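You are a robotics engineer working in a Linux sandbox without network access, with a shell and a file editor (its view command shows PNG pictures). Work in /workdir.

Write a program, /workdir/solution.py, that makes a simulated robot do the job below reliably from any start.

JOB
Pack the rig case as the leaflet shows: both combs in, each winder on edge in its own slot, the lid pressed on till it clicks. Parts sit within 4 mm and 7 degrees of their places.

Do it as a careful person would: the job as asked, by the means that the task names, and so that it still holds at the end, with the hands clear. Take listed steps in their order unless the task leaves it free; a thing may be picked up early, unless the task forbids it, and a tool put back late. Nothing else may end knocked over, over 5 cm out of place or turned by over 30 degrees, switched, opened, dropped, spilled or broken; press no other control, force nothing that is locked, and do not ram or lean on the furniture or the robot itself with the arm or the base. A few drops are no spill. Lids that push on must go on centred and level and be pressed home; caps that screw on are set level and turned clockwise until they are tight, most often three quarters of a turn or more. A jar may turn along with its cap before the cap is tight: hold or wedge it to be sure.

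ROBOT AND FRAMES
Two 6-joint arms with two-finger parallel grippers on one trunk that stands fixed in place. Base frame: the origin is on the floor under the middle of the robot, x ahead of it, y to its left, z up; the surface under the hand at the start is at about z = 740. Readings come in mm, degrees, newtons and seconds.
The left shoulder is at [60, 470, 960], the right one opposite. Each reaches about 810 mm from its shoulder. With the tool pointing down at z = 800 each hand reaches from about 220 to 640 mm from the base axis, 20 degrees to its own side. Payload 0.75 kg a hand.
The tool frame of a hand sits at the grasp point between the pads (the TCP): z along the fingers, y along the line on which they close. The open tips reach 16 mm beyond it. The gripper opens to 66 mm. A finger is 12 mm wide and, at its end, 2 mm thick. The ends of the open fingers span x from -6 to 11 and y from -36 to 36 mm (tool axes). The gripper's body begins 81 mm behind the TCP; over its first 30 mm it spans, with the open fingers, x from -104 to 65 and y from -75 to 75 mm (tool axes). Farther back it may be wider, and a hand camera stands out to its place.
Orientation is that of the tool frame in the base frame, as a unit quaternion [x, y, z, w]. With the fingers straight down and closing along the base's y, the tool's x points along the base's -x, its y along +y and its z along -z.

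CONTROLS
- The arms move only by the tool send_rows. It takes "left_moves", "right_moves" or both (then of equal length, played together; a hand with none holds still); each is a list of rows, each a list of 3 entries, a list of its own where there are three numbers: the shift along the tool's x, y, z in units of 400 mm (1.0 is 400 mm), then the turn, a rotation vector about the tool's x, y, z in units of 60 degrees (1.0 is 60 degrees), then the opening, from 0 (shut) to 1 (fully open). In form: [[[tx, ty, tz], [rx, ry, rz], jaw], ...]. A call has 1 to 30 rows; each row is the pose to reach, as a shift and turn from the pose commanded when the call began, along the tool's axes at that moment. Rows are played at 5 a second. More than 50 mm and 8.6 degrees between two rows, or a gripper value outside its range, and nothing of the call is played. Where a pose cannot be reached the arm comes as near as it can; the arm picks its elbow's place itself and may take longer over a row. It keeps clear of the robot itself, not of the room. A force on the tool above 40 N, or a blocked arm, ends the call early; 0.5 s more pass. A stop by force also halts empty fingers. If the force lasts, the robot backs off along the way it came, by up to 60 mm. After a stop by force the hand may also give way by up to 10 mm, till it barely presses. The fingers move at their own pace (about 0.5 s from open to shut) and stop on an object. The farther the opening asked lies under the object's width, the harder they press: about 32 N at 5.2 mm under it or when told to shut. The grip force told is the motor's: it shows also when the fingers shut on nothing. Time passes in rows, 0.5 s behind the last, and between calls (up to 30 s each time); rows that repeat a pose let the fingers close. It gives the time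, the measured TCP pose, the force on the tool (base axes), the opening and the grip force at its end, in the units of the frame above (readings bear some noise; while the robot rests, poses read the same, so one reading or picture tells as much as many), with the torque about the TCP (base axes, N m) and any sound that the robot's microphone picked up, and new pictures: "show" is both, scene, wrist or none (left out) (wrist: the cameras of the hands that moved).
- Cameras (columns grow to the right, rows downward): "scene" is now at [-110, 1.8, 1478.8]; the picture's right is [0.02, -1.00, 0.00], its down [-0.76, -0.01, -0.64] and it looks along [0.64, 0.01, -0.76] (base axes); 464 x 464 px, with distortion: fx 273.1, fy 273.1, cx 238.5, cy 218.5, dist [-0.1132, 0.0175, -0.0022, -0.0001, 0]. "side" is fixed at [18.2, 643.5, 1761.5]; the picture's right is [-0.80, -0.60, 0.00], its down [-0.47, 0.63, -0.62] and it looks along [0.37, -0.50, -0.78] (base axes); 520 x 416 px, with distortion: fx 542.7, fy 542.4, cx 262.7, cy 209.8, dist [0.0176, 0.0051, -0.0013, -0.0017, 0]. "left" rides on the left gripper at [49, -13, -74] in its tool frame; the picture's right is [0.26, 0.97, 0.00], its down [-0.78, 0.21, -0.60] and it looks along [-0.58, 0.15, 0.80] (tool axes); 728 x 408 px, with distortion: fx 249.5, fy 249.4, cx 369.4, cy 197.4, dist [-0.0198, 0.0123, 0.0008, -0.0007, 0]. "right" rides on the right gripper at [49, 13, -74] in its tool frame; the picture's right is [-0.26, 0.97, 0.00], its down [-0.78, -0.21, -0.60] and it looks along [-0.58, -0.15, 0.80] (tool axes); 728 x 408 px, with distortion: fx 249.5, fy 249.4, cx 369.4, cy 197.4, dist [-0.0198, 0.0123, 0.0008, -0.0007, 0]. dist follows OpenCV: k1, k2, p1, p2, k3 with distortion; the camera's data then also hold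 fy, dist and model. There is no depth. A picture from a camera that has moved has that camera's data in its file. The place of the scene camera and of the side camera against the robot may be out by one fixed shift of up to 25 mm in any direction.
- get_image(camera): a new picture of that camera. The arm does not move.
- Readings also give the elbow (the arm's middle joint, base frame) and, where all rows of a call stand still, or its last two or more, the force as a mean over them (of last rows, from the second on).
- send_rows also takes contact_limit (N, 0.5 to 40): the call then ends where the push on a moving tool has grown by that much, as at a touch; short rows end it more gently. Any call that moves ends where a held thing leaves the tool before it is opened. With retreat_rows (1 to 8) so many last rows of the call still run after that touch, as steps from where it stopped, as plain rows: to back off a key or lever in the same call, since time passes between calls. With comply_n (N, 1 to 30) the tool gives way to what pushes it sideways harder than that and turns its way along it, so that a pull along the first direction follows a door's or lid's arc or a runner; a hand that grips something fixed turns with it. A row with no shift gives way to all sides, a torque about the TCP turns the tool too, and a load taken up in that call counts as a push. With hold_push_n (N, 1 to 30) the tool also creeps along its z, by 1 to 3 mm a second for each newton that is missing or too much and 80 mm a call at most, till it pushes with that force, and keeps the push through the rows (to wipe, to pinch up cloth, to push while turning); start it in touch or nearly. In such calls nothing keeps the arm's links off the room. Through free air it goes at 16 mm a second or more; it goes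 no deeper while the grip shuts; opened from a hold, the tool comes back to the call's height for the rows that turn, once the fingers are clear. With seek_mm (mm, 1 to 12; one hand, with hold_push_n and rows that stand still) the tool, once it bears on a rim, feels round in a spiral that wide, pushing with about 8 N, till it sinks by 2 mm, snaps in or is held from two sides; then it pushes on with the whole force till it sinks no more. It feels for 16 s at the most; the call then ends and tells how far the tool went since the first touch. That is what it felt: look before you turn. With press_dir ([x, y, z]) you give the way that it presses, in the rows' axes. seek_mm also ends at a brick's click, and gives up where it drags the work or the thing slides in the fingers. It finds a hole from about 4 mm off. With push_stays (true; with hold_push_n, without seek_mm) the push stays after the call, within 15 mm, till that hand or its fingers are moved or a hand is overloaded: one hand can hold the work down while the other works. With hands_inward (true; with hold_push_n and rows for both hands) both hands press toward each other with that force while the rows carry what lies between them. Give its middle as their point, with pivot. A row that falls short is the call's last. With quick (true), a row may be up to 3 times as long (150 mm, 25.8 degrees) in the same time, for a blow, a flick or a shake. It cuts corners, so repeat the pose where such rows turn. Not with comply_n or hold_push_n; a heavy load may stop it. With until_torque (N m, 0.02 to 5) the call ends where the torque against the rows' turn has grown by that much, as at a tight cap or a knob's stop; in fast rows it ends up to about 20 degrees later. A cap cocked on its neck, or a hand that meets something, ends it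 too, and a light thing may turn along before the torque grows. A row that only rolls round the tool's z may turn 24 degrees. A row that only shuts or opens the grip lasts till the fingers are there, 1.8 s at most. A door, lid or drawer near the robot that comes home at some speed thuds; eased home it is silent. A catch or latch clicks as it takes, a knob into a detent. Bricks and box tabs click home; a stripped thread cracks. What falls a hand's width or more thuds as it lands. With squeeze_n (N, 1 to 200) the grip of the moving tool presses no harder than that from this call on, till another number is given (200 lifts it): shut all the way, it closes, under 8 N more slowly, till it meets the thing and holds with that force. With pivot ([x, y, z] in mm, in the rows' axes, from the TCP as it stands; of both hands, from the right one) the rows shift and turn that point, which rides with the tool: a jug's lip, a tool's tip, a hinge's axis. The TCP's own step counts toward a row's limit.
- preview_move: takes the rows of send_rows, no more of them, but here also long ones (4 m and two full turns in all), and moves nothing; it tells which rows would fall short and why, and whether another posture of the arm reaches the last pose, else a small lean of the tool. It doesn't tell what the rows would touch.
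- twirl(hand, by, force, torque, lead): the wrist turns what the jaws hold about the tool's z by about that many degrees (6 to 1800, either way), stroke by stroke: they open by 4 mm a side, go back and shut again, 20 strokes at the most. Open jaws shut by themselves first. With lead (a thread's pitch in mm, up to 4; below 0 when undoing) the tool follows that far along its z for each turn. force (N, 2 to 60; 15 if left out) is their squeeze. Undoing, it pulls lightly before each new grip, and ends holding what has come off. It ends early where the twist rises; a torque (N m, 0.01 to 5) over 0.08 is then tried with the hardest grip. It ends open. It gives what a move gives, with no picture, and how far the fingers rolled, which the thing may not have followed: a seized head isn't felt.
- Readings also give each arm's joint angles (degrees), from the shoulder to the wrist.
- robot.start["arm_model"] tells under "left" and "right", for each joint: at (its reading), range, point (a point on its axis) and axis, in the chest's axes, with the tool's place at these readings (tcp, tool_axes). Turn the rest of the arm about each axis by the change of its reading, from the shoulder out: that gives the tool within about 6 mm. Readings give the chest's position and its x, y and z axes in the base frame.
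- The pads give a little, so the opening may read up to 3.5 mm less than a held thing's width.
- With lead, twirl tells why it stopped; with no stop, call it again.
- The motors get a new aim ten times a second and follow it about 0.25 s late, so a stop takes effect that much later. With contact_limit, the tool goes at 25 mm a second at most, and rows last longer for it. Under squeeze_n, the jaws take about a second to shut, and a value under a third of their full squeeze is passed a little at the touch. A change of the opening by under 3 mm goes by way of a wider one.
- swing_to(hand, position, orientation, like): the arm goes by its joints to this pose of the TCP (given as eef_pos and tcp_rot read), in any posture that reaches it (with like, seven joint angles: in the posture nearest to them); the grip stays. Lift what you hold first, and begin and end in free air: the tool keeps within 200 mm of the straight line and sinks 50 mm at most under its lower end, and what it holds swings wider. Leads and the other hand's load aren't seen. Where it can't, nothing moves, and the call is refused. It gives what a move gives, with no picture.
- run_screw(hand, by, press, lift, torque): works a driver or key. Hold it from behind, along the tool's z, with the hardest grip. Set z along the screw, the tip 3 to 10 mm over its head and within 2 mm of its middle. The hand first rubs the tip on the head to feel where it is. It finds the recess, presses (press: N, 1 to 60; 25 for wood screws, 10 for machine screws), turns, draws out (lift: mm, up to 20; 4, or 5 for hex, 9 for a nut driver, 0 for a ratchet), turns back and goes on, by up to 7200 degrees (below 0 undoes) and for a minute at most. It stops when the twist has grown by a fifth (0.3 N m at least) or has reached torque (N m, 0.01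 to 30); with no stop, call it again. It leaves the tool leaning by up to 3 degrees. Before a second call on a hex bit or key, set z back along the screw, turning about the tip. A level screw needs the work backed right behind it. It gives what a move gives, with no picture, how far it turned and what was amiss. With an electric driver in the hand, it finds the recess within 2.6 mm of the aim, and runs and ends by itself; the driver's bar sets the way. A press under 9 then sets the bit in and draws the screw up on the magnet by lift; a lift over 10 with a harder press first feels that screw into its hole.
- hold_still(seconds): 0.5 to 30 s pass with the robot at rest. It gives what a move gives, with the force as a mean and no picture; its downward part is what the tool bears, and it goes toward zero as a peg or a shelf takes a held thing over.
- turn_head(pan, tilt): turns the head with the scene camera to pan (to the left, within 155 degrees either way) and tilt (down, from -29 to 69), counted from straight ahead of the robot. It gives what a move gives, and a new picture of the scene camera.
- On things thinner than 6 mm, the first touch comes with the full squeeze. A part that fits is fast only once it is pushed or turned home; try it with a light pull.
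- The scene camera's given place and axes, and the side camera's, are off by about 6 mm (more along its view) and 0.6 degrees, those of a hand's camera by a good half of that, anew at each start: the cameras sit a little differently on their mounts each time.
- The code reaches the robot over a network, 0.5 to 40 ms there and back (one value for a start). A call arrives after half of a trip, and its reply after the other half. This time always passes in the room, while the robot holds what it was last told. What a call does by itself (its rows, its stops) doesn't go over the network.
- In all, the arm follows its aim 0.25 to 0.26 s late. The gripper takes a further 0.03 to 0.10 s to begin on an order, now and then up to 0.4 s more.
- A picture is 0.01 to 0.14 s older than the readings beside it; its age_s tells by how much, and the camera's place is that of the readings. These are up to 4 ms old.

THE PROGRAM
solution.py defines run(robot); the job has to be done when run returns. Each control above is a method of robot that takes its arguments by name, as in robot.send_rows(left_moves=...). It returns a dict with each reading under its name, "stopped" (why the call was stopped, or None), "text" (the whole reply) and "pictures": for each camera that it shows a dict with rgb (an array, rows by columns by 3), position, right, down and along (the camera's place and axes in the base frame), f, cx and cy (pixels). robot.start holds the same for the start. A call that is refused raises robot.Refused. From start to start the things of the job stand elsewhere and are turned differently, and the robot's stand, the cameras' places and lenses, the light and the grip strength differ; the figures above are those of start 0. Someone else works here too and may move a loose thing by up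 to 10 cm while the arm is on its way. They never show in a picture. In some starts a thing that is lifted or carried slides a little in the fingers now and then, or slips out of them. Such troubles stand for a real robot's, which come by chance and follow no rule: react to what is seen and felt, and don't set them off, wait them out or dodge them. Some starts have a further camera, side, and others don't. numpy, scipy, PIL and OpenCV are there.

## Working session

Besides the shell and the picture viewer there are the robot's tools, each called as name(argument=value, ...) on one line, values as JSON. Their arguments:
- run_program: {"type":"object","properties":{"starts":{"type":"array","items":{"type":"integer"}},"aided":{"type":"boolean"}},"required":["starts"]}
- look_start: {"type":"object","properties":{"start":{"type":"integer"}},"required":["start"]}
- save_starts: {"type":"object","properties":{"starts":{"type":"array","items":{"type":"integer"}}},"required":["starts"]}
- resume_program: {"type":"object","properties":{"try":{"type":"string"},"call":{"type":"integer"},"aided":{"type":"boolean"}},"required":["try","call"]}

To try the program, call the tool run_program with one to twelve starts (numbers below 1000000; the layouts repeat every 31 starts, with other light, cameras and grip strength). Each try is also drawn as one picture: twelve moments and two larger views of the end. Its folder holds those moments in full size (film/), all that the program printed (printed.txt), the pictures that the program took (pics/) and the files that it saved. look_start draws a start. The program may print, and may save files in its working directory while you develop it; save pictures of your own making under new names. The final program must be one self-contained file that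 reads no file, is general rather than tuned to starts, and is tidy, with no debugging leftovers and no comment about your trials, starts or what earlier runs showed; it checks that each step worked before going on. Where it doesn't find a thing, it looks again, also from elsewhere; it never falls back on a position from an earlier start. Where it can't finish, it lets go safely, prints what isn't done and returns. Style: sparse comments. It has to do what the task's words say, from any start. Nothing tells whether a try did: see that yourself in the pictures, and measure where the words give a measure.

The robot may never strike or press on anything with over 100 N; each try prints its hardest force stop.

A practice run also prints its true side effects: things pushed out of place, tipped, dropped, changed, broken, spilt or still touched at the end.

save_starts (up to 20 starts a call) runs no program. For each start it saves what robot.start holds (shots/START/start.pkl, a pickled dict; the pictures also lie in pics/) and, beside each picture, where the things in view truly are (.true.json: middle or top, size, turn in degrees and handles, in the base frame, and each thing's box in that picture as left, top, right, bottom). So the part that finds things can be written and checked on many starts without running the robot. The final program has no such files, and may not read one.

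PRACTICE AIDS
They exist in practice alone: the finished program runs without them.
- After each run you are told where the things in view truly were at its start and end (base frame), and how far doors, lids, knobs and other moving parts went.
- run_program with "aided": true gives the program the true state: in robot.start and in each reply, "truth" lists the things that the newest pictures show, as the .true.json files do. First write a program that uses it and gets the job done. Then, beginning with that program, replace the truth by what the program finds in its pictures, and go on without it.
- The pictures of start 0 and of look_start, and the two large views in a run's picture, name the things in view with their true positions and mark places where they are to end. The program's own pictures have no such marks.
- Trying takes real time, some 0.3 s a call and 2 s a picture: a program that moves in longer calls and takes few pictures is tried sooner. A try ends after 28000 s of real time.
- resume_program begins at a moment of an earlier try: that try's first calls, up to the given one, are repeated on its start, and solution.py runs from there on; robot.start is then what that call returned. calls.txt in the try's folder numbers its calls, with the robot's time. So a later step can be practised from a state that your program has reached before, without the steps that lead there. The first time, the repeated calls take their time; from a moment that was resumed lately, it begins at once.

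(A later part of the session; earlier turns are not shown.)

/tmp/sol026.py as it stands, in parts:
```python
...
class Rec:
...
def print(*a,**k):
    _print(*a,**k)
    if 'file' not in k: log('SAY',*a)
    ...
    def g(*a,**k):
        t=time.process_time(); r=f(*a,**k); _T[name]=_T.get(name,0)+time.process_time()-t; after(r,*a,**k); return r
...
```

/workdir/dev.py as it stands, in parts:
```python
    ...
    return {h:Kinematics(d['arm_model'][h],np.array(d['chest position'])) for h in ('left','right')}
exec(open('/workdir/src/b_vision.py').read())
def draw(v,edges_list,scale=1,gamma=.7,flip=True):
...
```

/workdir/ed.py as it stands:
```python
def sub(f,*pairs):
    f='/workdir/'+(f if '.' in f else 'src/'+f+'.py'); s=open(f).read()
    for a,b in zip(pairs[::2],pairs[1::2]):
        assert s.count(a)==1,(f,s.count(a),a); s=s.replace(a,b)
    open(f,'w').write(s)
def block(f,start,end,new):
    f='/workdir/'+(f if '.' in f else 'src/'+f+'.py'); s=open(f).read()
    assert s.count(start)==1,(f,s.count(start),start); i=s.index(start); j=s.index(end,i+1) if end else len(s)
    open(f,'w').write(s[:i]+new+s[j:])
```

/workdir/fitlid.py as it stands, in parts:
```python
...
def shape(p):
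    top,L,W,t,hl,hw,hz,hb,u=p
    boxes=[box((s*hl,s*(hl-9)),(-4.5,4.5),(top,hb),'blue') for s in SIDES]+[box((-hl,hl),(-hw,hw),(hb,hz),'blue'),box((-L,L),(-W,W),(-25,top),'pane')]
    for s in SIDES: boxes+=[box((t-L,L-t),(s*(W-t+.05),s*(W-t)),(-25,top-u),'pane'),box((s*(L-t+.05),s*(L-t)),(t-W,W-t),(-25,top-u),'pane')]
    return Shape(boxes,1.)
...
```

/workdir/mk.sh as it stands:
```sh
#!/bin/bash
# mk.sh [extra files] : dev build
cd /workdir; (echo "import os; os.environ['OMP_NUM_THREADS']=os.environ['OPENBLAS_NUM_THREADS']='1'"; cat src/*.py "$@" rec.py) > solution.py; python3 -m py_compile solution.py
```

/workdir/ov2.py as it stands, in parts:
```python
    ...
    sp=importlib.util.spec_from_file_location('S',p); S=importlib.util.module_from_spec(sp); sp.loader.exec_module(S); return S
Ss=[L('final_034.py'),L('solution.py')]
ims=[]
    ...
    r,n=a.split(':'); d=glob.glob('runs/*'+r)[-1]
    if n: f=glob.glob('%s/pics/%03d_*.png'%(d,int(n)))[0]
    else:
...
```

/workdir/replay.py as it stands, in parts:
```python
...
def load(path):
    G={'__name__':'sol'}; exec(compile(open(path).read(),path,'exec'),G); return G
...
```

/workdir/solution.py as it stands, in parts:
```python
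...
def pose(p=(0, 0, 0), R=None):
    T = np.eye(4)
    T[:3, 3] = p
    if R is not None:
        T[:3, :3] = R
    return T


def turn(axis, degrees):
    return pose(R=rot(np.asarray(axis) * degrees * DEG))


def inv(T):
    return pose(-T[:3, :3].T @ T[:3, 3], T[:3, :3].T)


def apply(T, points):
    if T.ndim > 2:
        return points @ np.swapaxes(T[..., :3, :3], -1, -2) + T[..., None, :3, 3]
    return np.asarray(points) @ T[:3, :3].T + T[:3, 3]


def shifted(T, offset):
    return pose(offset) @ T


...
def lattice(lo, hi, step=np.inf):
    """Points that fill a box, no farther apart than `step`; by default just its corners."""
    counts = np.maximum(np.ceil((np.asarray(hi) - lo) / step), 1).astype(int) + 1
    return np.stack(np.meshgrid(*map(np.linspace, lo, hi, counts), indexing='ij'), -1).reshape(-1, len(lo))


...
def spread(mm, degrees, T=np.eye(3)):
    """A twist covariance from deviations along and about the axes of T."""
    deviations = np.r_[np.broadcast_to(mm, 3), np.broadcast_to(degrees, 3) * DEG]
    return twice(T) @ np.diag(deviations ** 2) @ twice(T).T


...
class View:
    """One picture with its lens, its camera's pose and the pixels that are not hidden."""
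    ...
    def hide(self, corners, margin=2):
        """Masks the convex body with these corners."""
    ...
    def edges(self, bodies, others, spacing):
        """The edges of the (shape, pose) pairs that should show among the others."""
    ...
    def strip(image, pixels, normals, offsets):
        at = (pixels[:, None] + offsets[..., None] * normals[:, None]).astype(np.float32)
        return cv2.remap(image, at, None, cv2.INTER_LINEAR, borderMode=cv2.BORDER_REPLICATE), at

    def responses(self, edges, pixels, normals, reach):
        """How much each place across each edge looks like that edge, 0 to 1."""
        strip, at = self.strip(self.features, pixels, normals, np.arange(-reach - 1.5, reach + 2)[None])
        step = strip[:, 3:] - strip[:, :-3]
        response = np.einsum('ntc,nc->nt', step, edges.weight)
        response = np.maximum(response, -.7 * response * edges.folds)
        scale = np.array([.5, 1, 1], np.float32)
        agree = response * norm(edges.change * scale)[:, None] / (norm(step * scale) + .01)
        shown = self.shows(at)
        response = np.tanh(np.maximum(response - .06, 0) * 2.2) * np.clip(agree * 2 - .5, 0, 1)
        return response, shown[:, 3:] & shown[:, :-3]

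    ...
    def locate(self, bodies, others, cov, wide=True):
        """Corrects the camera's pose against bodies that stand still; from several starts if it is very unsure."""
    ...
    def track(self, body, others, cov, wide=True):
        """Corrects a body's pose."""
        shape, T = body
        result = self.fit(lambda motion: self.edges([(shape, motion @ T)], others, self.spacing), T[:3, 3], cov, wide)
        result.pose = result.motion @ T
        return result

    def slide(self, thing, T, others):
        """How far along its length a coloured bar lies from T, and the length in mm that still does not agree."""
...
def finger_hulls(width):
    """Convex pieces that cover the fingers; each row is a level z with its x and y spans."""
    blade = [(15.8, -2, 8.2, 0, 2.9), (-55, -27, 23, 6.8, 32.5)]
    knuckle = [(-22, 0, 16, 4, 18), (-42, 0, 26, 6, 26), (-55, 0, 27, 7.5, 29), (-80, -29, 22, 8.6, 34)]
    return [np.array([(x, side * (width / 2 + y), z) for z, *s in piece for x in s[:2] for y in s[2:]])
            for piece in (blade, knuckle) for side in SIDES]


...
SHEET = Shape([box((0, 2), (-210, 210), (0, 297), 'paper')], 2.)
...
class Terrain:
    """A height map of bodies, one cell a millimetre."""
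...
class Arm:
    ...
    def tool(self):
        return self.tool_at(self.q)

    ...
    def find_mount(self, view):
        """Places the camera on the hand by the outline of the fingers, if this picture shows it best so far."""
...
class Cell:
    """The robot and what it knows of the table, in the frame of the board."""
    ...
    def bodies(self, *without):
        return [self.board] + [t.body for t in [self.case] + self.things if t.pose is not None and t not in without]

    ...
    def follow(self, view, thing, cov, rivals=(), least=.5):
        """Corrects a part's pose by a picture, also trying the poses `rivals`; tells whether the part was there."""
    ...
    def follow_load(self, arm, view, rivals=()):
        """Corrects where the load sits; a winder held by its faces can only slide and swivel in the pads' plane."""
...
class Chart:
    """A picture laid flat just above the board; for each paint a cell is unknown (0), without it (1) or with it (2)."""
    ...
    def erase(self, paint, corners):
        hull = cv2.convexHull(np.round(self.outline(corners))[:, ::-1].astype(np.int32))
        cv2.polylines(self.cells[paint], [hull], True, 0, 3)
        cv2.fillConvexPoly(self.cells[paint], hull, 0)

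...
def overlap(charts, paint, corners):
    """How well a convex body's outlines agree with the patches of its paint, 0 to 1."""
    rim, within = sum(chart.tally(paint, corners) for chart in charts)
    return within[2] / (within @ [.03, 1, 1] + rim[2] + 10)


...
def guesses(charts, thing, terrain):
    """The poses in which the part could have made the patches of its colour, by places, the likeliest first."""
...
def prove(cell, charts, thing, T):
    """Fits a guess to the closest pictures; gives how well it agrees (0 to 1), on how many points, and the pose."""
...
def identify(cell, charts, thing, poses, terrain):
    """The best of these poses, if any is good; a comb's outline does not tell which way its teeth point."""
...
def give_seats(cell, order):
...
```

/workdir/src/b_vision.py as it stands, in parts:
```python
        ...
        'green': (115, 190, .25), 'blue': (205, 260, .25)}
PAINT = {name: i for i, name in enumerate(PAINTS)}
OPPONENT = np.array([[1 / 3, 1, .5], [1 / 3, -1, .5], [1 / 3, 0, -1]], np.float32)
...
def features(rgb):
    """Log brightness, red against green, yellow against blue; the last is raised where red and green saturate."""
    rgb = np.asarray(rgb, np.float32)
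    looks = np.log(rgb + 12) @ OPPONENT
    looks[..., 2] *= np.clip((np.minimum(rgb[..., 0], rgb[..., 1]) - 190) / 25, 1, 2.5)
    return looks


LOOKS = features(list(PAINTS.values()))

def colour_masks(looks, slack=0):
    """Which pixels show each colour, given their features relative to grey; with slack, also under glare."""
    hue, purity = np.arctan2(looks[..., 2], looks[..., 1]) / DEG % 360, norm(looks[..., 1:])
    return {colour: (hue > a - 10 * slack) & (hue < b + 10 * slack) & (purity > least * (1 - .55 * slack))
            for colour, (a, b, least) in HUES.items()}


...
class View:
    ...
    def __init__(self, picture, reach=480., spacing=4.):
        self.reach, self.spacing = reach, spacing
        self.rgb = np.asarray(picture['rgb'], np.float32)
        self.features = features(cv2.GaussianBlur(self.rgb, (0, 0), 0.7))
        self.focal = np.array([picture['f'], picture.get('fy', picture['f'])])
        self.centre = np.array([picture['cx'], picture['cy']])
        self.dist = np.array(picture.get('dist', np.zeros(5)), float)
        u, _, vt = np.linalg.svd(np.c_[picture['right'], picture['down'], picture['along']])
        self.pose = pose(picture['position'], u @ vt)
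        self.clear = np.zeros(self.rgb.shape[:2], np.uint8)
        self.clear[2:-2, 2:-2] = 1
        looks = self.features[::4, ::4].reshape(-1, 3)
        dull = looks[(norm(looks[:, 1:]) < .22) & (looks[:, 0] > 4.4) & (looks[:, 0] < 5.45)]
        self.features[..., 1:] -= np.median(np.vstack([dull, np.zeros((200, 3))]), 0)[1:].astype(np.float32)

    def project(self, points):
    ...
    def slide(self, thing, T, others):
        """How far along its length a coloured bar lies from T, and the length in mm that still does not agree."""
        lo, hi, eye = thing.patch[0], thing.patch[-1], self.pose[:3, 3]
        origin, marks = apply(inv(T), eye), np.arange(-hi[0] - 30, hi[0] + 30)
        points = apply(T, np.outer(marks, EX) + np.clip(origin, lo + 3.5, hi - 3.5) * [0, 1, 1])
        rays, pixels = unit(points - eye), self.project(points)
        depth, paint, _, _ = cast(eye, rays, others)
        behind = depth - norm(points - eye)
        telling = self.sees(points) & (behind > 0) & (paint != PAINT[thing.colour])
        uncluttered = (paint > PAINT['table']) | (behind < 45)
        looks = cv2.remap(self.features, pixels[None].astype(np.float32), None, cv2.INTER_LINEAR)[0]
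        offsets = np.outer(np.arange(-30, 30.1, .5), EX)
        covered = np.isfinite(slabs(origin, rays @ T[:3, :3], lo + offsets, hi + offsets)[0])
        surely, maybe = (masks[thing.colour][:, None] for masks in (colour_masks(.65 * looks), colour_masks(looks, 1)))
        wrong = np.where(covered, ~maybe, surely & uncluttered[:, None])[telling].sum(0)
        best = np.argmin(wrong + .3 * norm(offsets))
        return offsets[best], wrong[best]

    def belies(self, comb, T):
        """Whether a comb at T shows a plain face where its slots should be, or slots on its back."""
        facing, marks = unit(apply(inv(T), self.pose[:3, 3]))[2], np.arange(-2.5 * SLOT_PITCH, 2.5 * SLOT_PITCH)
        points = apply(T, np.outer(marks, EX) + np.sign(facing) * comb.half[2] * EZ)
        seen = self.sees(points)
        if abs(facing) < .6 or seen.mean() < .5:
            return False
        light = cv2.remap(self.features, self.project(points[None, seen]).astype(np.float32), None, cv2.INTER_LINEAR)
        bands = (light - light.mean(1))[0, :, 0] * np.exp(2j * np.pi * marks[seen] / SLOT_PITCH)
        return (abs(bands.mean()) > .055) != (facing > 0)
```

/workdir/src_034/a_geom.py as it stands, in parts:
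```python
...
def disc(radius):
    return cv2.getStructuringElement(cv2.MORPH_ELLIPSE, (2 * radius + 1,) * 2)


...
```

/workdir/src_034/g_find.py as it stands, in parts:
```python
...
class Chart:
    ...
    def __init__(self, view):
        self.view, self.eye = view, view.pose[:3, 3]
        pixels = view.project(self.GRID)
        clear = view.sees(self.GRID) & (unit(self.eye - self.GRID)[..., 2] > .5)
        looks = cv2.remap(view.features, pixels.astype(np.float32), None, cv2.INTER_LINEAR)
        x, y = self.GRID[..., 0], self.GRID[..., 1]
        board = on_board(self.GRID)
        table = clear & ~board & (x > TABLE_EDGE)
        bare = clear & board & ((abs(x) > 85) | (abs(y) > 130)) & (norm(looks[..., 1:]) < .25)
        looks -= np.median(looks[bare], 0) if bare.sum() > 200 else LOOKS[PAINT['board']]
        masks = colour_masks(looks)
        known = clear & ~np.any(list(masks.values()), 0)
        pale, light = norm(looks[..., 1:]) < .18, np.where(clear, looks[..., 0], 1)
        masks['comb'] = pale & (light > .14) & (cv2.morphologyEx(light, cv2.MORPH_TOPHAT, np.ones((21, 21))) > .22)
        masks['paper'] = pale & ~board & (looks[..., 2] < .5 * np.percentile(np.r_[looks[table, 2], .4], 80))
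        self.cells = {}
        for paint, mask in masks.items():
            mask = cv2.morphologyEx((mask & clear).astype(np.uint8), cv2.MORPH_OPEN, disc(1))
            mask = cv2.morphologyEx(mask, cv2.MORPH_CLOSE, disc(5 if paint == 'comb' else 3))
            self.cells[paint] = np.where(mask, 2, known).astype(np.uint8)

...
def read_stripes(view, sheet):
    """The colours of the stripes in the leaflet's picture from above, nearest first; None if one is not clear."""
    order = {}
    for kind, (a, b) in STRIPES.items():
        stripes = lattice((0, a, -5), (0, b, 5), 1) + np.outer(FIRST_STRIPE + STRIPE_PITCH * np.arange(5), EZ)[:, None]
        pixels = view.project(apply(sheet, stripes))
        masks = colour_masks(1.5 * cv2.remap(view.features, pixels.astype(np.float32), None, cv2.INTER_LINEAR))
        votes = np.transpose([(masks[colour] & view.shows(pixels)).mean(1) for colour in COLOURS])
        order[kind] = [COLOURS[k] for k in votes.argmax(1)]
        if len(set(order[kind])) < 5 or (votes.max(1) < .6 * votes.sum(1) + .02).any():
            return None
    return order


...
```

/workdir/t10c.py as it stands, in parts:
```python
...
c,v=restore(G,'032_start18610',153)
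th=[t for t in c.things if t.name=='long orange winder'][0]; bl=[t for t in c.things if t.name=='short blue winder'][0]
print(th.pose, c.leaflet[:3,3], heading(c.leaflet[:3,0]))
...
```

View /workdir/v/a.png

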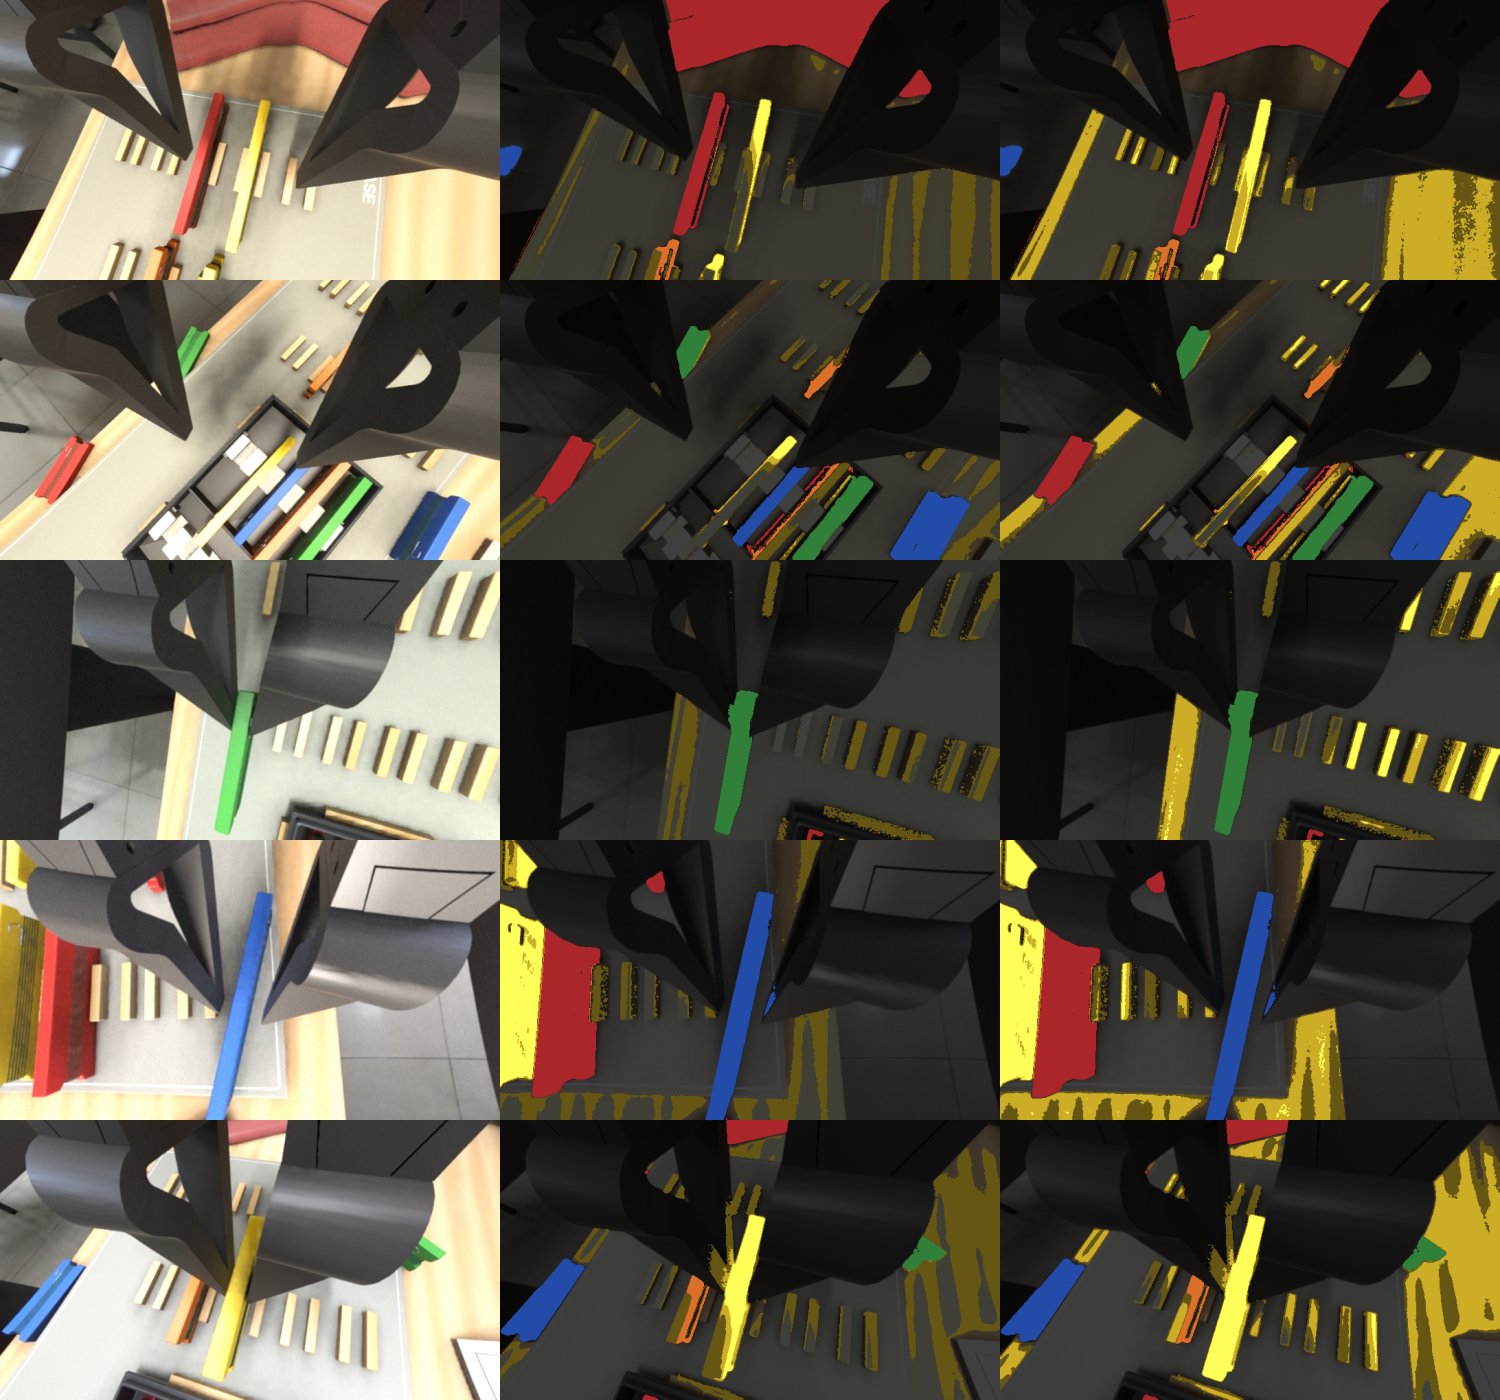

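```bash
cd /workdir && export OMP_NUM_THREADS=1 && cp src_034/b_vision.py src/b_vision.py && PYTHONPATH=. python3 - <<'E'
from ed import *
sub('b_vision','''        self.features = features(cv2.GaussianBlur(self.rgb, (0, 0), 0.7))
''','''        smooth = cv2.GaussianBlur(self.rgb, (0, 0), 0.7)
        self.features = features(smooth)
''','''        self.features[..., 1:] -= np.median(np.vstack([dull, np.zeros((200, 3))]), 0)[1:].astype(np.float32)
''','''        tint = np.median(np.vstack([dull, np.zeros((200, 3))]), 0).astype(np.float32)
        # Where red saturates, yellow and orange fade toward white; `washed` is how warm such a pixel may truly be.
        restored = self.features[..., 2] * np.clip((smooth[..., 1] - 190) / 25, 1, 2.5)
        self.washed = (restored - tint[2]) * (smooth[..., 0] > 232)
        self.features[..., 1:] -= tint[1:]
''','''        looks = cv2.remap(self.features, pixels[None].astype(np.float32), None, cv2.INTER_LINEAR)[0]
''','''        looks = sample(self.features, pixels[None])[0]
''','''        wrong = np.where(covered, ~maybe, surely & uncluttered[:, None])[telling].sum(0)
''','''        if thing.colour in FADING:
            maybe |= sample(self.washed, pixels[:, None]) > .15
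            surely |= (sample(cv2.erode(self.washed, disc(3)), pixels[:, None]) > .45) & (LOOKS[paint, 2:] < .2)
        wrong = np.where(covered, ~maybe, surely & uncluttered[:, None])[telling].sum(0)
''','''        light = cv2.remap(self.features, self.project(points[None, seen]).astype(np.float32), None, cv2.INTER_LINEAR)
''','''        light = sample(self.features, self.project(points[None, seen]))
''','''def colour_masks(''','''def sample(image, pixels):
    return cv2.remap(image, pixels.astype(np.float32), None, cv2.INTER_LINEAR)


def colour_masks(''','''PAINT = {name''','''FADING = ('orange', 'yellow')
PAINT = {name''')
sub('g_find','''        looks = cv2.remap(view.features, pixels.astype(np.float32), None, cv2.INTER_LINEAR)
''','''        looks = sample(view.features, pixels)
''','''        self.cells = {}
''','''        washed = board & (sample(view.washed, pixels) > .15)
        self.cells = {}
''','''np.where(mask, 2, known).astype''','''np.where(mask, 2, known & ~washed if paint in FADING else known).astype''',
'''1.5 * cv2.remap(view.features, pixels.astype(np.float32), None, cv2.INTER_LINEAR))''','''1.5 * sample(view.features, pixels))''')
E
python3 final.py; sed -n 1,75p src/e_arm.py; cat src/c_fingers.py; grep -o "case lid middle[^;]*;" runs/035_start31004/printed.txt | head -2; ls shots/4
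```

```text
unused ['_', '__init__', '__len__', 'run']
long [] lines 1981 False


# ---------------------------------------------------------------- an arm

class Setback(Exception):
    """A step did not work; the part has to be looked at and tried anew."""


class Arm:
    """One arm: its readings, its last command, and a running estimate of where its tool truly is.

    The estimate's state is a shift (3), joint offsets (6), a twist of the tool (6) and a local rest (6)."""

    BODY_FRONT = 163.
    LOCAL = spread(.7, .15)
    JITTER = spread(.15, .05)
    SAG = np.array([0, 0, .25, 0, .05, 0]) * DEG
    FRICTION = np.array([.13, 1.3, .38, .14, .24, .22]) * DEG
    BOUNDS = np.array([[-120, -60, 26, -115, 13, -170], [120, 69, 160, 115, 120, 170]]) * DEG
    COMFORT = np.array([[-100, -40, 48, -85, 28, -160], [100, 61, 140, 85, 108, 160]]) * DEG

    def __init__(self, start, name):
        self.name = name
        self.side = 1 if name == 'left' else -1
        self.kin = Kinematics(start['arm_model'][name], np.array(start['chest position'], float))
        self.read(start)
        self.aim, self.jaw, self.in_step = self.q.copy(), WIDE, False
        self.way = np.zeros(6)
        self.trim = np.zeros((2, 6))
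        self.stand = np.eye(4)
        self.forget()
        self.mount = self.told_mount = inv(self.kin.forward(self.q)) @ View(start['pictures'][name]).pose
        self.mount_share, self.calibrated = 0., False
        self.load = self.grip = self.source = None
        self.mishaps = []

    def forget(self):
        deviations = np.r_[[15, 15, 5], np.array([1, .8, 1, 2, 2, 2]) * DEG, [.5] * 3, [.25 * DEG] * 3, np.zeros(6)]
        self.state, self.cov, self.anchor = np.zeros(21), np.diag(deviations ** 2), self.q.copy()
        self.cov[15:, 15:] = self.LOCAL

    def read(self, reply):
        q = self.kin.angles(reply[self.name + '_joint angles'])
        told = pose(reply[self.name + '_eef_pos'], Rotation.from_quat(reply[self.name + '_tcp_rot']).as_matrix())
        J, rounding = self.kin.jacobian(q), (.04 * DEG) ** 2
        rest = gap(self.kin.forward(q), told)
        self.q = q + rounding * J.T @ np.linalg.solve(rounding * J @ J.T + spread(.07, .05), rest)
        self.width = reply[self.name + '_grip_width']
        self.force = np.array(reply[self.name + '_ft_force'])

    def memory(self, q):
        return np.exp(-norm((q - self.anchor) * [1, 1, 1, .5, .5, .3]) / (120 * DEG))

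    def tool_at(self, q):
        x = self.state
        T = self.stand @ self.kin.forward(q + x[3:9]) @ pose(x[9:12], rot(x[12:15]))
        return nudged(shifted(T, x[:3]), x[15:] * self.memory(q))

    @property
    def tool(self):
        return self.tool_at(self.q)

    def rough_joints(self, tools):
        x = self.state
        return self.kin.inverse(inv(self.stand) @ pose(-x[:3]) @ tools @ inv(pose(x[9:12], rot(x[12:15])))) - x[3:9]

    def joints(self, tool):
        """The readings at which the tool truly has this pose."""
        q = self.rough_joints(tool)
        if not np.isnan(q).any():
            q = self.rough_joints(nudged(tool, -self.state[15:] * self.memory(q)))
        if not ((q > self.BOUNDS[0] - 6 * DEG) & (q < self.BOUNDS[1] + 4 * DEG)).all():
            raise Setback('out of reach')
        return q



# ---------------------------------------------------------------- the gripper

TIP = np.array([3., 0, 15.6])
PAD = TIP - 5 * EZ
WIDE = 66.
DOWN = turn(EY, 180)
HOUSINGS = [((-38, 38), (-75, 75), (-110, -81)), ((-34, 34), (-34, 34), (-235, -110)),
            ((-110, -34), (-24, 24), (-155, -102)), ((38, 57), (-24, 24), (-90, -69)),
            ((57, 66), (-24, 24), (-92, -81))]


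def finger_edges(width):
    """The outline of both fingers as their own camera sees it, in the tool's frame."""
    points, along, change = [], [], []
    back, front = np.array([-1.75, width / 2 - .06, 15.55]), np.array([7.86, width / 2 - .06, 15.5])
    inner, outer, thick = np.array([-.356, .098, -1]), np.array([.206, .421, -1]), 2.7 * EY
    for side in SIDES:
        for a, b, n in ((back + 55 * inner, back + 3 * inner, 30),
                        (.85 * back + .15 * front, .15 * back + .85 * front, 8),
                        (front + thick + 2 * outer, front + thick + 26 * outer, 20)):
            points.append(np.linspace(a, b, n) * [1, side, 1])
            along.append(np.tile(unit(b - a) * [1, side, 1], (n, 1)))
            change.append(np.tile(side * EX, (n, 1)))
    return Edges(np.vstack(points), np.vstack(along), np.vstack(change))


def finger_hulls(width):
    """Convex pieces that cover the fingers; each row is a level z with its x and y spans."""
    blade = [(15.8, -2, 8.2, 0, 2.9), (-55, -27, 23, 6.8, 32.5)]
    knuckle = [(-22, 0, 16, 4, 18), (-42, 0, 26, 6, 26), (-55, 0, 27, 7.5, 29), (-80, -29, 22, 8.6, 34)]
    return [np.array([(x, side * (width / 2 + y), z) for z, *s in piece for x in s[:2] for y in s[2:]])
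            for piece in (blade, knuckle) for side in SIDES]


def finger_points(width):
    shares = np.array([0, .07, .14, .22, .32, .45, .6, .8, 1])[:, None, None]
    return np.vstack([(hull[:4] + shares * (hull[4:] - hull[:4])).reshape(-1, 3) for hull in finger_hulls(width)[:2]])


HOUSING_POINTS = np.vstack([lattice(*np.transpose(spans), (25, 25, 200)) for spans in HOUSINGS])
HAND_CORNERS = np.vstack([lattice(*np.transpose(spans)) for spans in HOUSINGS])


def hand_distance(points, width):
    """How far sets of points in the tool's frame keep from the hand; the housings count as 10 mm larger."""
    fingers = finger_points(width).reshape(2, -1, 4, 3)
    slices = np.concatenate([fingers[:, :-1:2], fingers[:, 2::2]], 2).reshape(-1, 8, 3)
    lo = np.vstack([slices.min(1), np.array(HOUSINGS)[..., 0] - 10])
    hi = np.vstack([slices.max(1), np.array(HOUSINGS)[..., 1] + 10])
    return np.min([norm(points - np.clip(points, a, b)) for a, b in zip(lo, hi)], (0, -1))
pics
start.pkl
```

```bash
cd /workdir && export OMP_NUM_THREADS=1 && cat > t4.py <<'E'
import sys,glob,json,cv2,pickle,os,numpy as np
import importlib.util
def L(p):
    sp=importlib.util.spec_from_file_location('S',p); S=importlib.util.module_from_spec(sp); sp.loader.exec_module(S); return S
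np.set_printoptions(precision=1,suppress=True,linewidth=200)
d='runs/035_start31004'; O=np.array([557,-5,752.])
class R: start=pickle.load(open('shots/4/start.pkl','rb'))
cache=pickle.load(open('/tmp/t4.pkl','rb')) if os.path.exists('/tmp/t4.pkl') else {}
def pic(n):
    f=glob.glob('%s/pics/%03d_*.png'%(d,n))[0]; p=json.load(open(f[:-3]+'json')); p['rgb']=cv2.imread(f)[...,::-1]; return f,p
def mk(S):
    c=S.Cell(R)
    S.give_seats(c,{'long':['red','yellow','blue','orange','green'],'short':['blue','green','orange','red','yellow']})
    c.leaflet=S.pose((190,-20,-12))
    for a,ns in zip(c.arms,((6,8,11),(20,22,25))):
        if a.name not in cache:
            for n in ns: a.find_mount(S.View(pic(n)[1]))
            cache[a.name]=a.mount
        a.mount=cache[a.name]
    return c
def view(S,c,n,w=66):
    f,p=pic(n)
    if 'scene' in f: v=S.View(p,2000.,1.7)
    else: v=S.View(p)
    v.pose=S.shifted(v.pose,-O)
    if 'scene' not in f:
        a=c.arms['right' in f]
        for h in S.finger_hulls(w): v.hide(S.apply(v.pose@S.inv(a.mount),h))
    if n not in cache:
        fit=v.locate(c.bodies()[:2],c.bodies()[2:],S.spread(12,3 if 'scene' not in f else 1)); v.pose=fit.pose
        fit=v.locate(c.bodies()[:2],c.bodies()[2:],S.spread(3,1)); cache[n]=fit.pose; print('loc',n,fit.matched,round(fit.share,2))
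    v.pose=cache[n]; return v
for S in (L('final_034.py'),L('solution.py')):
    print('=====')
    c=mk(S); T={t.name[:-7]:t for t in c.winders}
    def put(n,p,yaw,roll=0): T[n].pose=S.pose(p-O)@S.turn(S.EZ,yaw)@S.turn(S.EX,roll)
    for t in c.combs+[T['long blue'],T['long orange'],T['long green']]: t.pose=t.home; t.packed=True
    put('long red',[524,307,767],90); put('short yellow',[558,185,767],90); put('short orange',[512,185,767],90)
    y=T['long yellow']
    for n,w in ((374,66),(412,66),(416,25)):
        y.pose=None; v=view(S,c,n,w); out=[]
        for dy in (-20,-10,0,10,20):
            put('long yellow',[570,307+dy,767],90); ok=c.follow(v,y,S.spread([4,4,2],[2.5,2.5,4])); out.append((int(ok),round(float(y.pose[1,3]+O[1]-307.5),1)))
        print(n,out)
    for red,sets in ((0,((446,448),(446,448,451,453),(485,487,489))),(1,((541,543),(541,543,546,548),(581,583,586),(616,618,620),(649,651,653)))):
        if red: T['long red'].pose=T['long red'].home
        for ns in sets:
            y.pose=None; ch=[S.Chart(view(S,c,n)) for n in ns]; t=T['short yellow']
            for k in ch: k.erase('yellow',S.apply(t.pose,t.patch)); k.erase('yellow',S.apply(c.leaflet@S.SHEET_LEAN,S.lattice(*S.SHEET.extent)))
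            ter=S.Terrain(c.bodies(c.lid)); g=S.guesses(ch,y,ter)
            print(ns,[[(P[:3,3]+O,round(float(S.prove(c,ch,y,P)[0]),2)) for P in p] for p in g[:2]].__repr__().replace('array',''),end=' -> ')
            P=S.identify(c,ch,y,sum(g,()),ter); print(None if P is None else (P[:3,3]+O,P[2,:2]*57))
pickle.dump(cache,open('/tmp/t4.pkl','wb'))
E
python3 t4.py
```

```text
=====
loc 374 424 0.7
374 [(0, -20.5), (0, -10.5), (0, -0.5), (0, 9.5), (0, 19.5)]
loc 412 758 0.8
412 [(1, 0.1), (1, 0.1), (1, -0.1), (1, 0.5), (1, 0.2)]
loc 416 547 0.84
416 [(1, 0.0), (1, -1.9), (1, -0.0), (1, 0.4), (1, 0.4)]
loc 446 721 0.79
loc 448 484 0.65
(446, 448) [[(([982.4, 235. , 755. ]), 0.16), (([992.4, 237. , 746.1]), 0.16)], [(([551.1,  20.2, 755.6]), 0.04), (([538.9,  21.6, 769.1]), 0.27)]] -> None
loc 451 519 0.78
loc 453 360 0.87
(446, 448, 451, 453) [[(([982.4, 235. , 755. ]), 0.16), (([992.4, 237. , 746.1]), 0.15)], [(([545.6,  20.9, 761.5]), 0.22), (([532.2,  20.5, 777.1]), 0.35)]] -> None
loc 485 727 0.8
loc 487 533 0.74
loc 489 574 0.79
(485, 487, 489) [[(([1004.7,  246.7,  744.5]), 0.1)], [(([977.3, 244.7, 759.6]), -0.87)]] -> None
loc 541 737 0.79
loc 543 575 0.76
(541, 543) [[(([974.9, 231.7, 760.7]), 0.01)], [(([543.1,  22. , 757.2]), 0.09), (([536.8,  21.1, 765.8]), 0.27)]] -> None
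loc 546 374 0.72
loc 548 210 0.98
(541, 543, 546, 548) [[(([974.9, 231.7, 760.7]), 0.01)], [(([545.2,  19.3, 755.7]), 0.03), (([533.5,  21.4, 770.7]), 0.33)]] -> None
loc 581 734 0.79
loc 583 656 0.76
loc 586 413 0.66
(581, 583, 586) [[(([977.9, 231.9, 755. ]), 0.12)], [(([545.8,  19.1, 756.4]), -0.07), (([534.9,  20.1, 768.4]), 0.28)]] -> None
loc 616 728 0.78
loc 618 425 0.78
loc 620 363 0.67
(616, 618, 620) [[(([979. , 233.6, 760.4]), -0.1)], [(([545.1,   9.3, 761.8]), 0.18), (([531. ,  19.2, 772.4]), 0.18)]] -> None
loc 649 730 0.78
loc 651 387 0.7
loc 653 395 0.73
(649, 651, 653) [[(([981. , 233.6, 756.9]), 0.14)]] -> None
=====
374 [(1, 0.3), (1, 0.3), (1, 0.2), (1, 0.4), (1, 0.4)]
412 [(1, 0.1), (1, 0.1), (1, -0.1), (1, 0.5), (1, 0.2)]
416 [(1, 0.0), (1, -1.9), (1, -0.0), (1, 0.4), (1, 0.4)]
(446, 448) [[(([982.4, 235. , 755. ]), 0.16), (([992.4, 237. , 746.1]), 0.16)], [(([549.4,  20.6, 757. ]), 0.26), (([537.2,  21.6, 771.1]), 0.38)]] -> None
(446, 448, 451, 453) [[(([982.4, 235. , 755. ]), 0.16), (([992.4, 237. , 746.1]), 0.15)], [(([544.6,  21.3, 762.6]), 0.25), (([533. ,  20.8, 774.9]), 0.37)]] -> None
(485, 487, 489) [[(([1004.7,  246.7,  744.5]), 0.1)], [(([977.3, 244.7, 759.6]), -0.87)]] -> None
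(541, 543) [[(([974.9, 231.7, 760.7]), 0.01)], [(([547.2,  21.6, 754.5]), 0.17), (([534.4,  21.7, 769.1]), 0.27)]] -> None
(541, 543, 546, 548) [[(([974.9, 231.7, 760.7]), 0.01)], [(([545.6,  19.2, 757.7]), -0.02), (([533.6,  20.8, 770.3]), 0.4)]] -> None
(581, 583, 586) [[(([545.3,  19.8, 757.5]), -0.1), (([534.7,  22. , 770.6]), 0.42)], [(([977.9, 231.9, 755. ]), 0.12)]] -> None
(616, 618, 620) [[(([979. , 233.6, 760.4]), -0.1)], [(([547.1,  17.7, 755.6]), -0.21), (([533.7,  21.1, 772.5]), 0.33)]] -> None
(649, 651, 653) [[(([981. , 233.6, 756.9]), 0.14)], [(([545.4,  16.4, 757.2]), -0.15), (([533.8,  18.4, 771.2]), 0.4)]] -> None
```

```bash
cd /workdir && export OMP_NUM_THREADS=1 && sed -n '1,/v.pose=cache\[n\]; return v/p' t4.py > t4lib.py && cat >> t4lib.py <<'E'
def draw(S,v,c,t,P,col=(255,0,255)):
    im=v.rgb[...,::-1].astype(np.uint8).copy(); im[v.clear==0]//=2
    for a in S.lattice(*t.shape.extent):
        for k in range(3):
            b=a.copy(); b[k]*=-1
            pts=S.apply(P,np.linspace(a,b,12)); cv2.polylines(im,[v.project(pts).round().astype(np.int32)],False,col,1)
    return np.ascontiguousarray(im[::-1,::-1])
E
cat > t5.py <<'E'
from t4lib import *
for S in (L('final_034.py'),L('solution.py')):
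    print('====='); ims=[]
    c=mk(S); T={t.name[:-7]:t for t in c.winders}
    def put(n,p,yaw,roll=0): T[n].pose=S.pose(p-O)@S.turn(S.EZ,yaw)@S.turn(S.EX,roll)
    for t in c.combs+[T['long blue'],T['long orange'],T['long green']]: t.pose=t.home; t.packed=True
    put('long red',[524,307,767],90); put('short yellow',[558,185,767],90); put('short orange',[512,185,767],90)
    y=T['long yellow']; a=c.arms[0]
    v=view(S,c,416,25); put('long yellow',[570,307.5,767],90)
    grip=S.inv(v.pose@S.inv(a.mount))@y.pose; print('pad in part',S.apply(S.inv(grip),S.PAD))
    class A: side=1; width=8; load=y
    A.grip=grip
    for n in (420,423,425,437):
        y.pose=None; v=view(S,c,n,8); A.tool=v.pose@S.inv(a.mount); y.pose=A.tool@A.grip
        print(n,'slide',v.slide(y,y.pose,c.bodies(y)),end=' ')
        try: c.follow_load(A,v)
        except S.Setback as e: print(e)
        print(S.apply(S.inv(A.grip),S.PAD),y.pose[:3,3]+O,y.pose[2,:2]*57); ims.append(draw(S,v,c,y,y.pose))
    y.pose=None; v=view(S,c,443); v2=view(S,c,453)
    ch=[S.Chart(view(S,c,n)) for n in (446,448,451,453)]
    for pitch in (-8,8):
        P=S.pose([532,20,781]-O)@S.turn(S.EZ,89)@S.turn(S.EY,pitch); r=S.prove(c,ch,y,P); print(pitch,r[:2],r[2][:3,3]+O,r[2][2,:2]*57,S.overlap(ch,'yellow',S.apply(r[2],y.patch)),[round(k.view.track((y.shape,r[2]),c.bodies(y),S.spread(1,1)).share,2) for k in ch])
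    ims+=[draw(S,ch[1].view,c,y,r[2]),draw(S,v2,c,y,r[2])]
pickle.dump(cache,open('/tmp/t4.pkl','wb'))
cv2.imwrite('v/a.png',np.vstack([np.hstack(ims[i:i+2]) for i in range(0,len(ims),2)]))
E
python3 t5.py
```

```text
=====
pad in part [ 1.   0.9 10.6]
loc 420 654 0.82
420 slide (array([0., 0., 0.]), np.int64(0)) [0.1 0.2 9.4] [569.  306.6 815.5] [1.1 1.5]
loc 423 302 0.68
423 slide (array([-26.5,  -0. ,  -0. ]), np.int64(0)) [22.6  0.1  8.1] [531.2  59.  823.1] [1.5 2.5]
loc 425 320 0.67
425 slide (array([-1.5, -0. , -0. ]), np.int64(0)) [19.7  0.2  8.4] [530.1  37.9 803.6] [-0.1  2.3]
loc 437 330 0.7
437 slide (array([-3.5, -0. , -0. ]), np.int64(0)) [24.4  0.2  7.9] [530.1  45.  777.4] [9.3 2.3]
loc 443 446 0.77
-8 (np.float64(0.29952840490647087), np.int64(209)) [531.1  20.8 780.3] [ 6.1 -0.8] 0.38691537289728717 [np.float64(0.65), np.float64(0.6), np.float64(0.53), 0.0]
8 (np.float64(0.3465362799044863), np.int64(249)) [531.7  20.3 780. ] [-8.1 -1.7] 0.40527556274585486 [np.float64(0.88), np.float64(0.5), np.float64(0.54), 0.0]
=====
pad in part [ 1.   0.9 10.6]
420 slide (array([0., 0., 0.]), np.int64(0)) [0.1 0.2 9.4] [569.  306.6 815.5] [1.1 1.5]
423 slide (array([0., 0., 0.]), np.int64(0)) [1.6 0.2 8.5] [531.2  38.1 823.3] [1.  2.5]
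425 slide (array([0., 0., 0.]), np.int64(0)) [0.9 0.2 8.4] [530.1  19.2 803.5] [-0.7  2.2]
437 slide (array([0., 0., 0.]), np.int64(0)) [0.9 0.2 8.2] [529.8  22.  780.9] [7.8 2.3]
-8 (np.float64(0.3377056856376512), np.int64(209)) [531.1  20.8 780.3] [ 6.1 -0.8] 0.48943486928757757 [np.float64(0.65), np.float64(0.6), np.float64(0.53), 0.0]
8 (np.float64(0.3978990321437145), np.int64(249)) [531.7  20.3 780. ] [-8.1 -1.7] 0.5317057140856224 [np.float64(0.88), np.float64(0.5), np.float64(0.54), 0.0]
```

View /workdir/v/a.png

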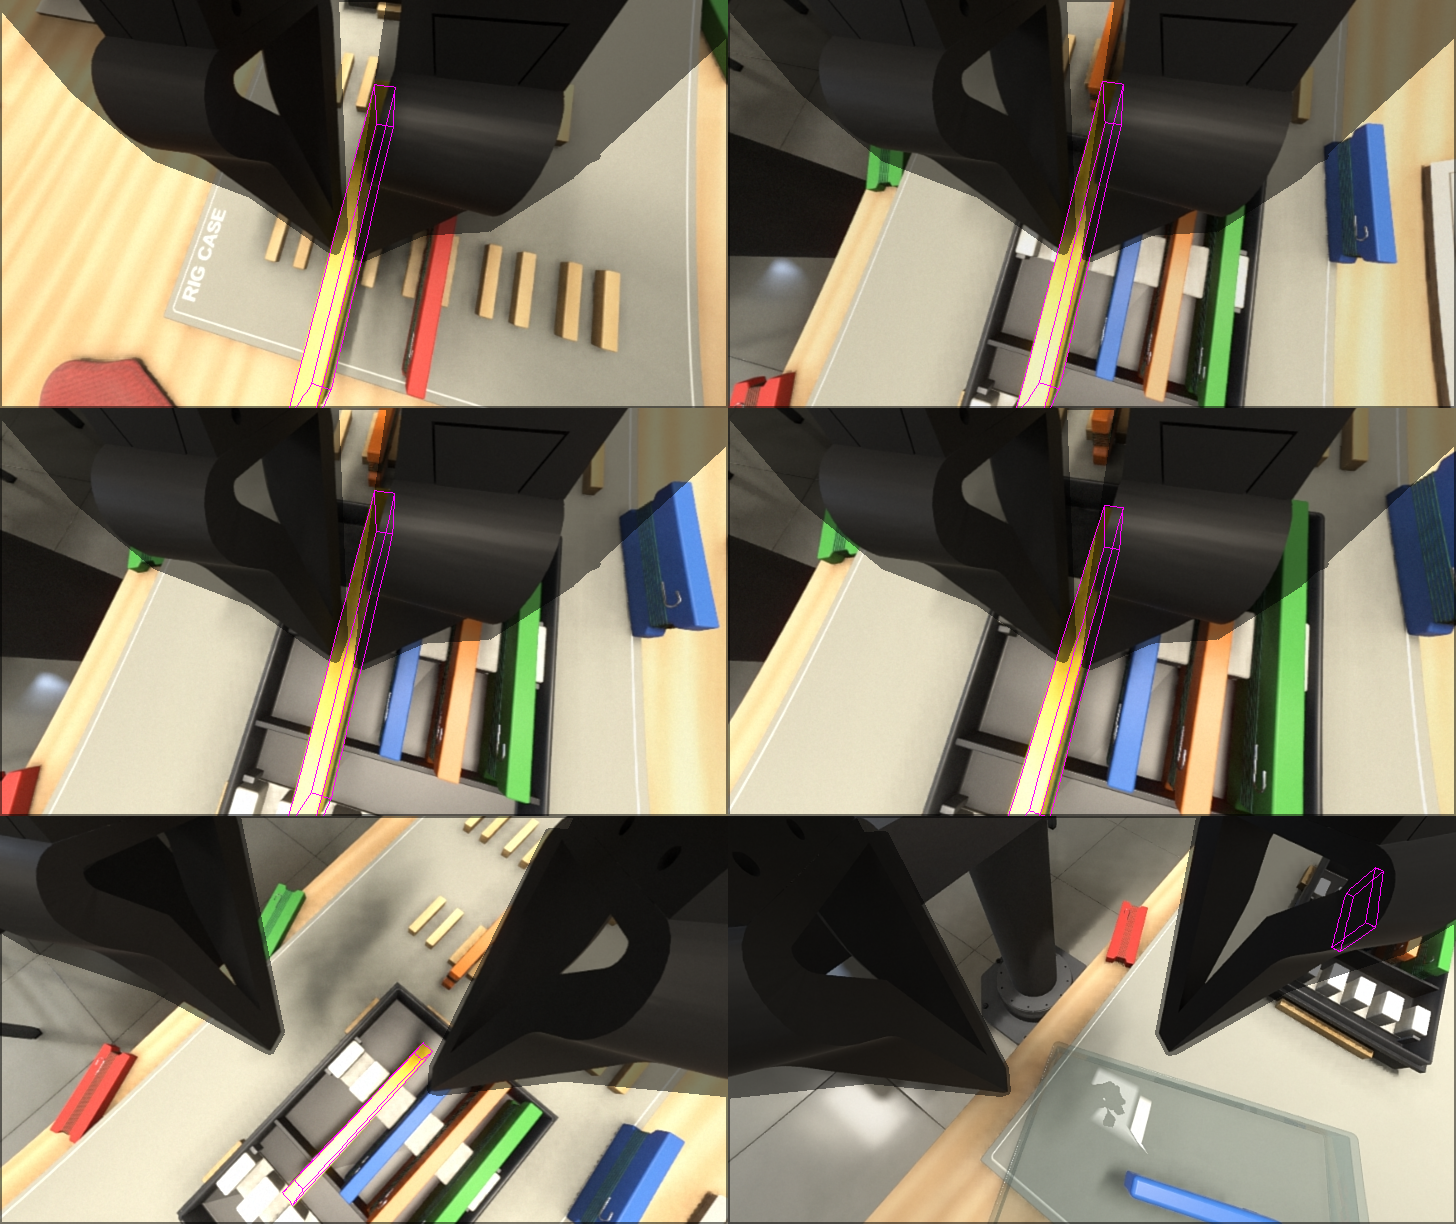

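```bash
cd /workdir && export OMP_NUM_THREADS=1 && PYTHONPATH=. python3 - <<'E'
from ed import *
sub('b_vision','''        self.washed = (restored - tint[2]) * (smooth[..., 0] > 232)
''','''        self.washed = np.maximum(restored - tint[2], (smooth[..., 1] - 232) / 60) * (smooth[..., 0] > 232)
''','''        step = strip[:, 3:] - strip[:, :-3]
''','''        washed = sample(self.washed, at) * (abs(edges.change[:, 2:]) > .7)
        strip[..., 2] = np.where(washed > 0, washed, strip[..., 2])
        step = strip[:, 3:] - strip[:, :-3]
''')
E
python3 final.py; sed -i "s/for S in (L('final_034.py'),L('solution.py'))/for S in (L('solution.py'),)/" t4.py t5.py; python3 t4.py & python3 t5.py > /tmp/o5; wait; cat /tmp/o5
```

```text
unused ['_', '__init__', '__len__', 'run']
long [] lines 1983 False
=====
374 [(1, 0.1), (1, 0.1), (1, 0.1), (1, 0.3), (1, 0.2)]
412 [(1, -0.0), (1, -0.0), (1, 0.0), (1, 0.1), (1, 0.1)]
416 [(1, -0.3), (1, -0.7), (1, -0.3), (1, 0.3), (1, 0.0)]
(446, 448) [[(([982.4, 235. , 755. ]), 0.16), (([992.4, 237. , 746.1]), 0.15)], [(([547.3,  20.2, 759.5]), 0.26), (([536. ,  21.4, 773.1]), 0.46)]] -> (array([533.5,  21. , 774.7]), array([0.8, 5. ]))
(446, 448, 451, 453) [[(([982.4, 235. , 755. ]), 0.16), (([992.4, 237. , 746.1]), 0.15)], [(([544.5,  21.1, 762.6]), 0.3), (([533.6,  21.7, 774.7]), 0.56)]] -> (array([534.1,  20.6, 777.1]), array([3.4, 8.3]))
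(485, 487, 489) [[(([1004.7,  246.7,  744.5]), 0.19)], [(([977.3, 244.7, 759.6]), -0.76)]] -> (array([532.6,  21.4, 774.3]), array([2.1, 1.6]))
(541, 543) [[(([974.9, 231.7, 760.7]), 0.05)], [(([547.2,  21.6, 754.5]), 0.22), (([534.4,  21.7, 769.1]), 0.55)]] -> (array([534.3,  22.2, 773.2]), array([-8.9, -7.7]))
(541, 543, 546, 548) [[(([974.9, 231.7, 760.7]), 0.05)], [(([545.2,  19.4, 756.2]), 0.01), (([533.6,  20.8, 770.3]), 0.57)]] -> (array([531.7,  21. , 777.6]), array([-7.8, -1. ]))
(581, 583, 586) [[(([546.7,  20.9, 756.9]), -0.05), (([535.1,  20.6, 768.5]), 0.56)], [(([977.9, 231.9, 755. ]), 0.13)]] -> (array([533.6,  21.6, 773.2]), array([-2.6, -4.2]))
(616, 618, 620) [[(([979. , 233.6, 760.4]), -0.06)], [(([545.5,  17.1, 757.7]), -0.01), (([533.8,  18.7, 770.8]), 0.56)]] -> (array([531.8,  20.2, 778. ]), array([-7.6, -1. ]))
(649, 651, 653) [[(([981. , 233.6, 756.9]), 0.17)], [(([545.7,  13.9, 756.5]), -0.19), (([533.8,  18.4, 771.2]), 0.57)]] -> (array([532.2,  20.3, 776.6]), array([-2.6, -1.9]))
=====
pad in part [ 1.   0.9 10.6]
420 slide (array([0., 0., 0.]), np.int64(0)) [1.1 0.2 8.9] [569.  305.8 816. ] [2.1 1.5]
423 slide (array([0., 0., 0.]), np.int64(0)) [1.9 0.2 8.6] [531.2  38.6 823.3] [0.1 2.5]
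425 slide (array([0., 0., 0.]), np.int64(0)) [-0.2  0.2  8.4] [530.1  18.4 803.5] [-2.5  2.1]
437 slide (array([0., 0., 0.]), np.int64(0)) [-0.2  0.2  7.9] [529.8  20.8 781.4] [8.3 2.3]
-8 (np.float64(0.4682247671322786), np.int64(281)) [531.7  20.1 780. ] [ 5.6 -2.3] 0.5387767063610593 [np.float64(0.64), np.float64(0.62), np.float64(0.5), 0.0]
8 (np.float64(0.5930660874061228), np.int64(362)) [531.5  20.3 781.2] [-8.2 -1.5] 0.5509098188256656 [np.float64(0.87), np.float64(0.93), np.float64(0.71), 0.0]
```

```bash
cd /workdir; ./mk.sh
```

```text
(no output)
```

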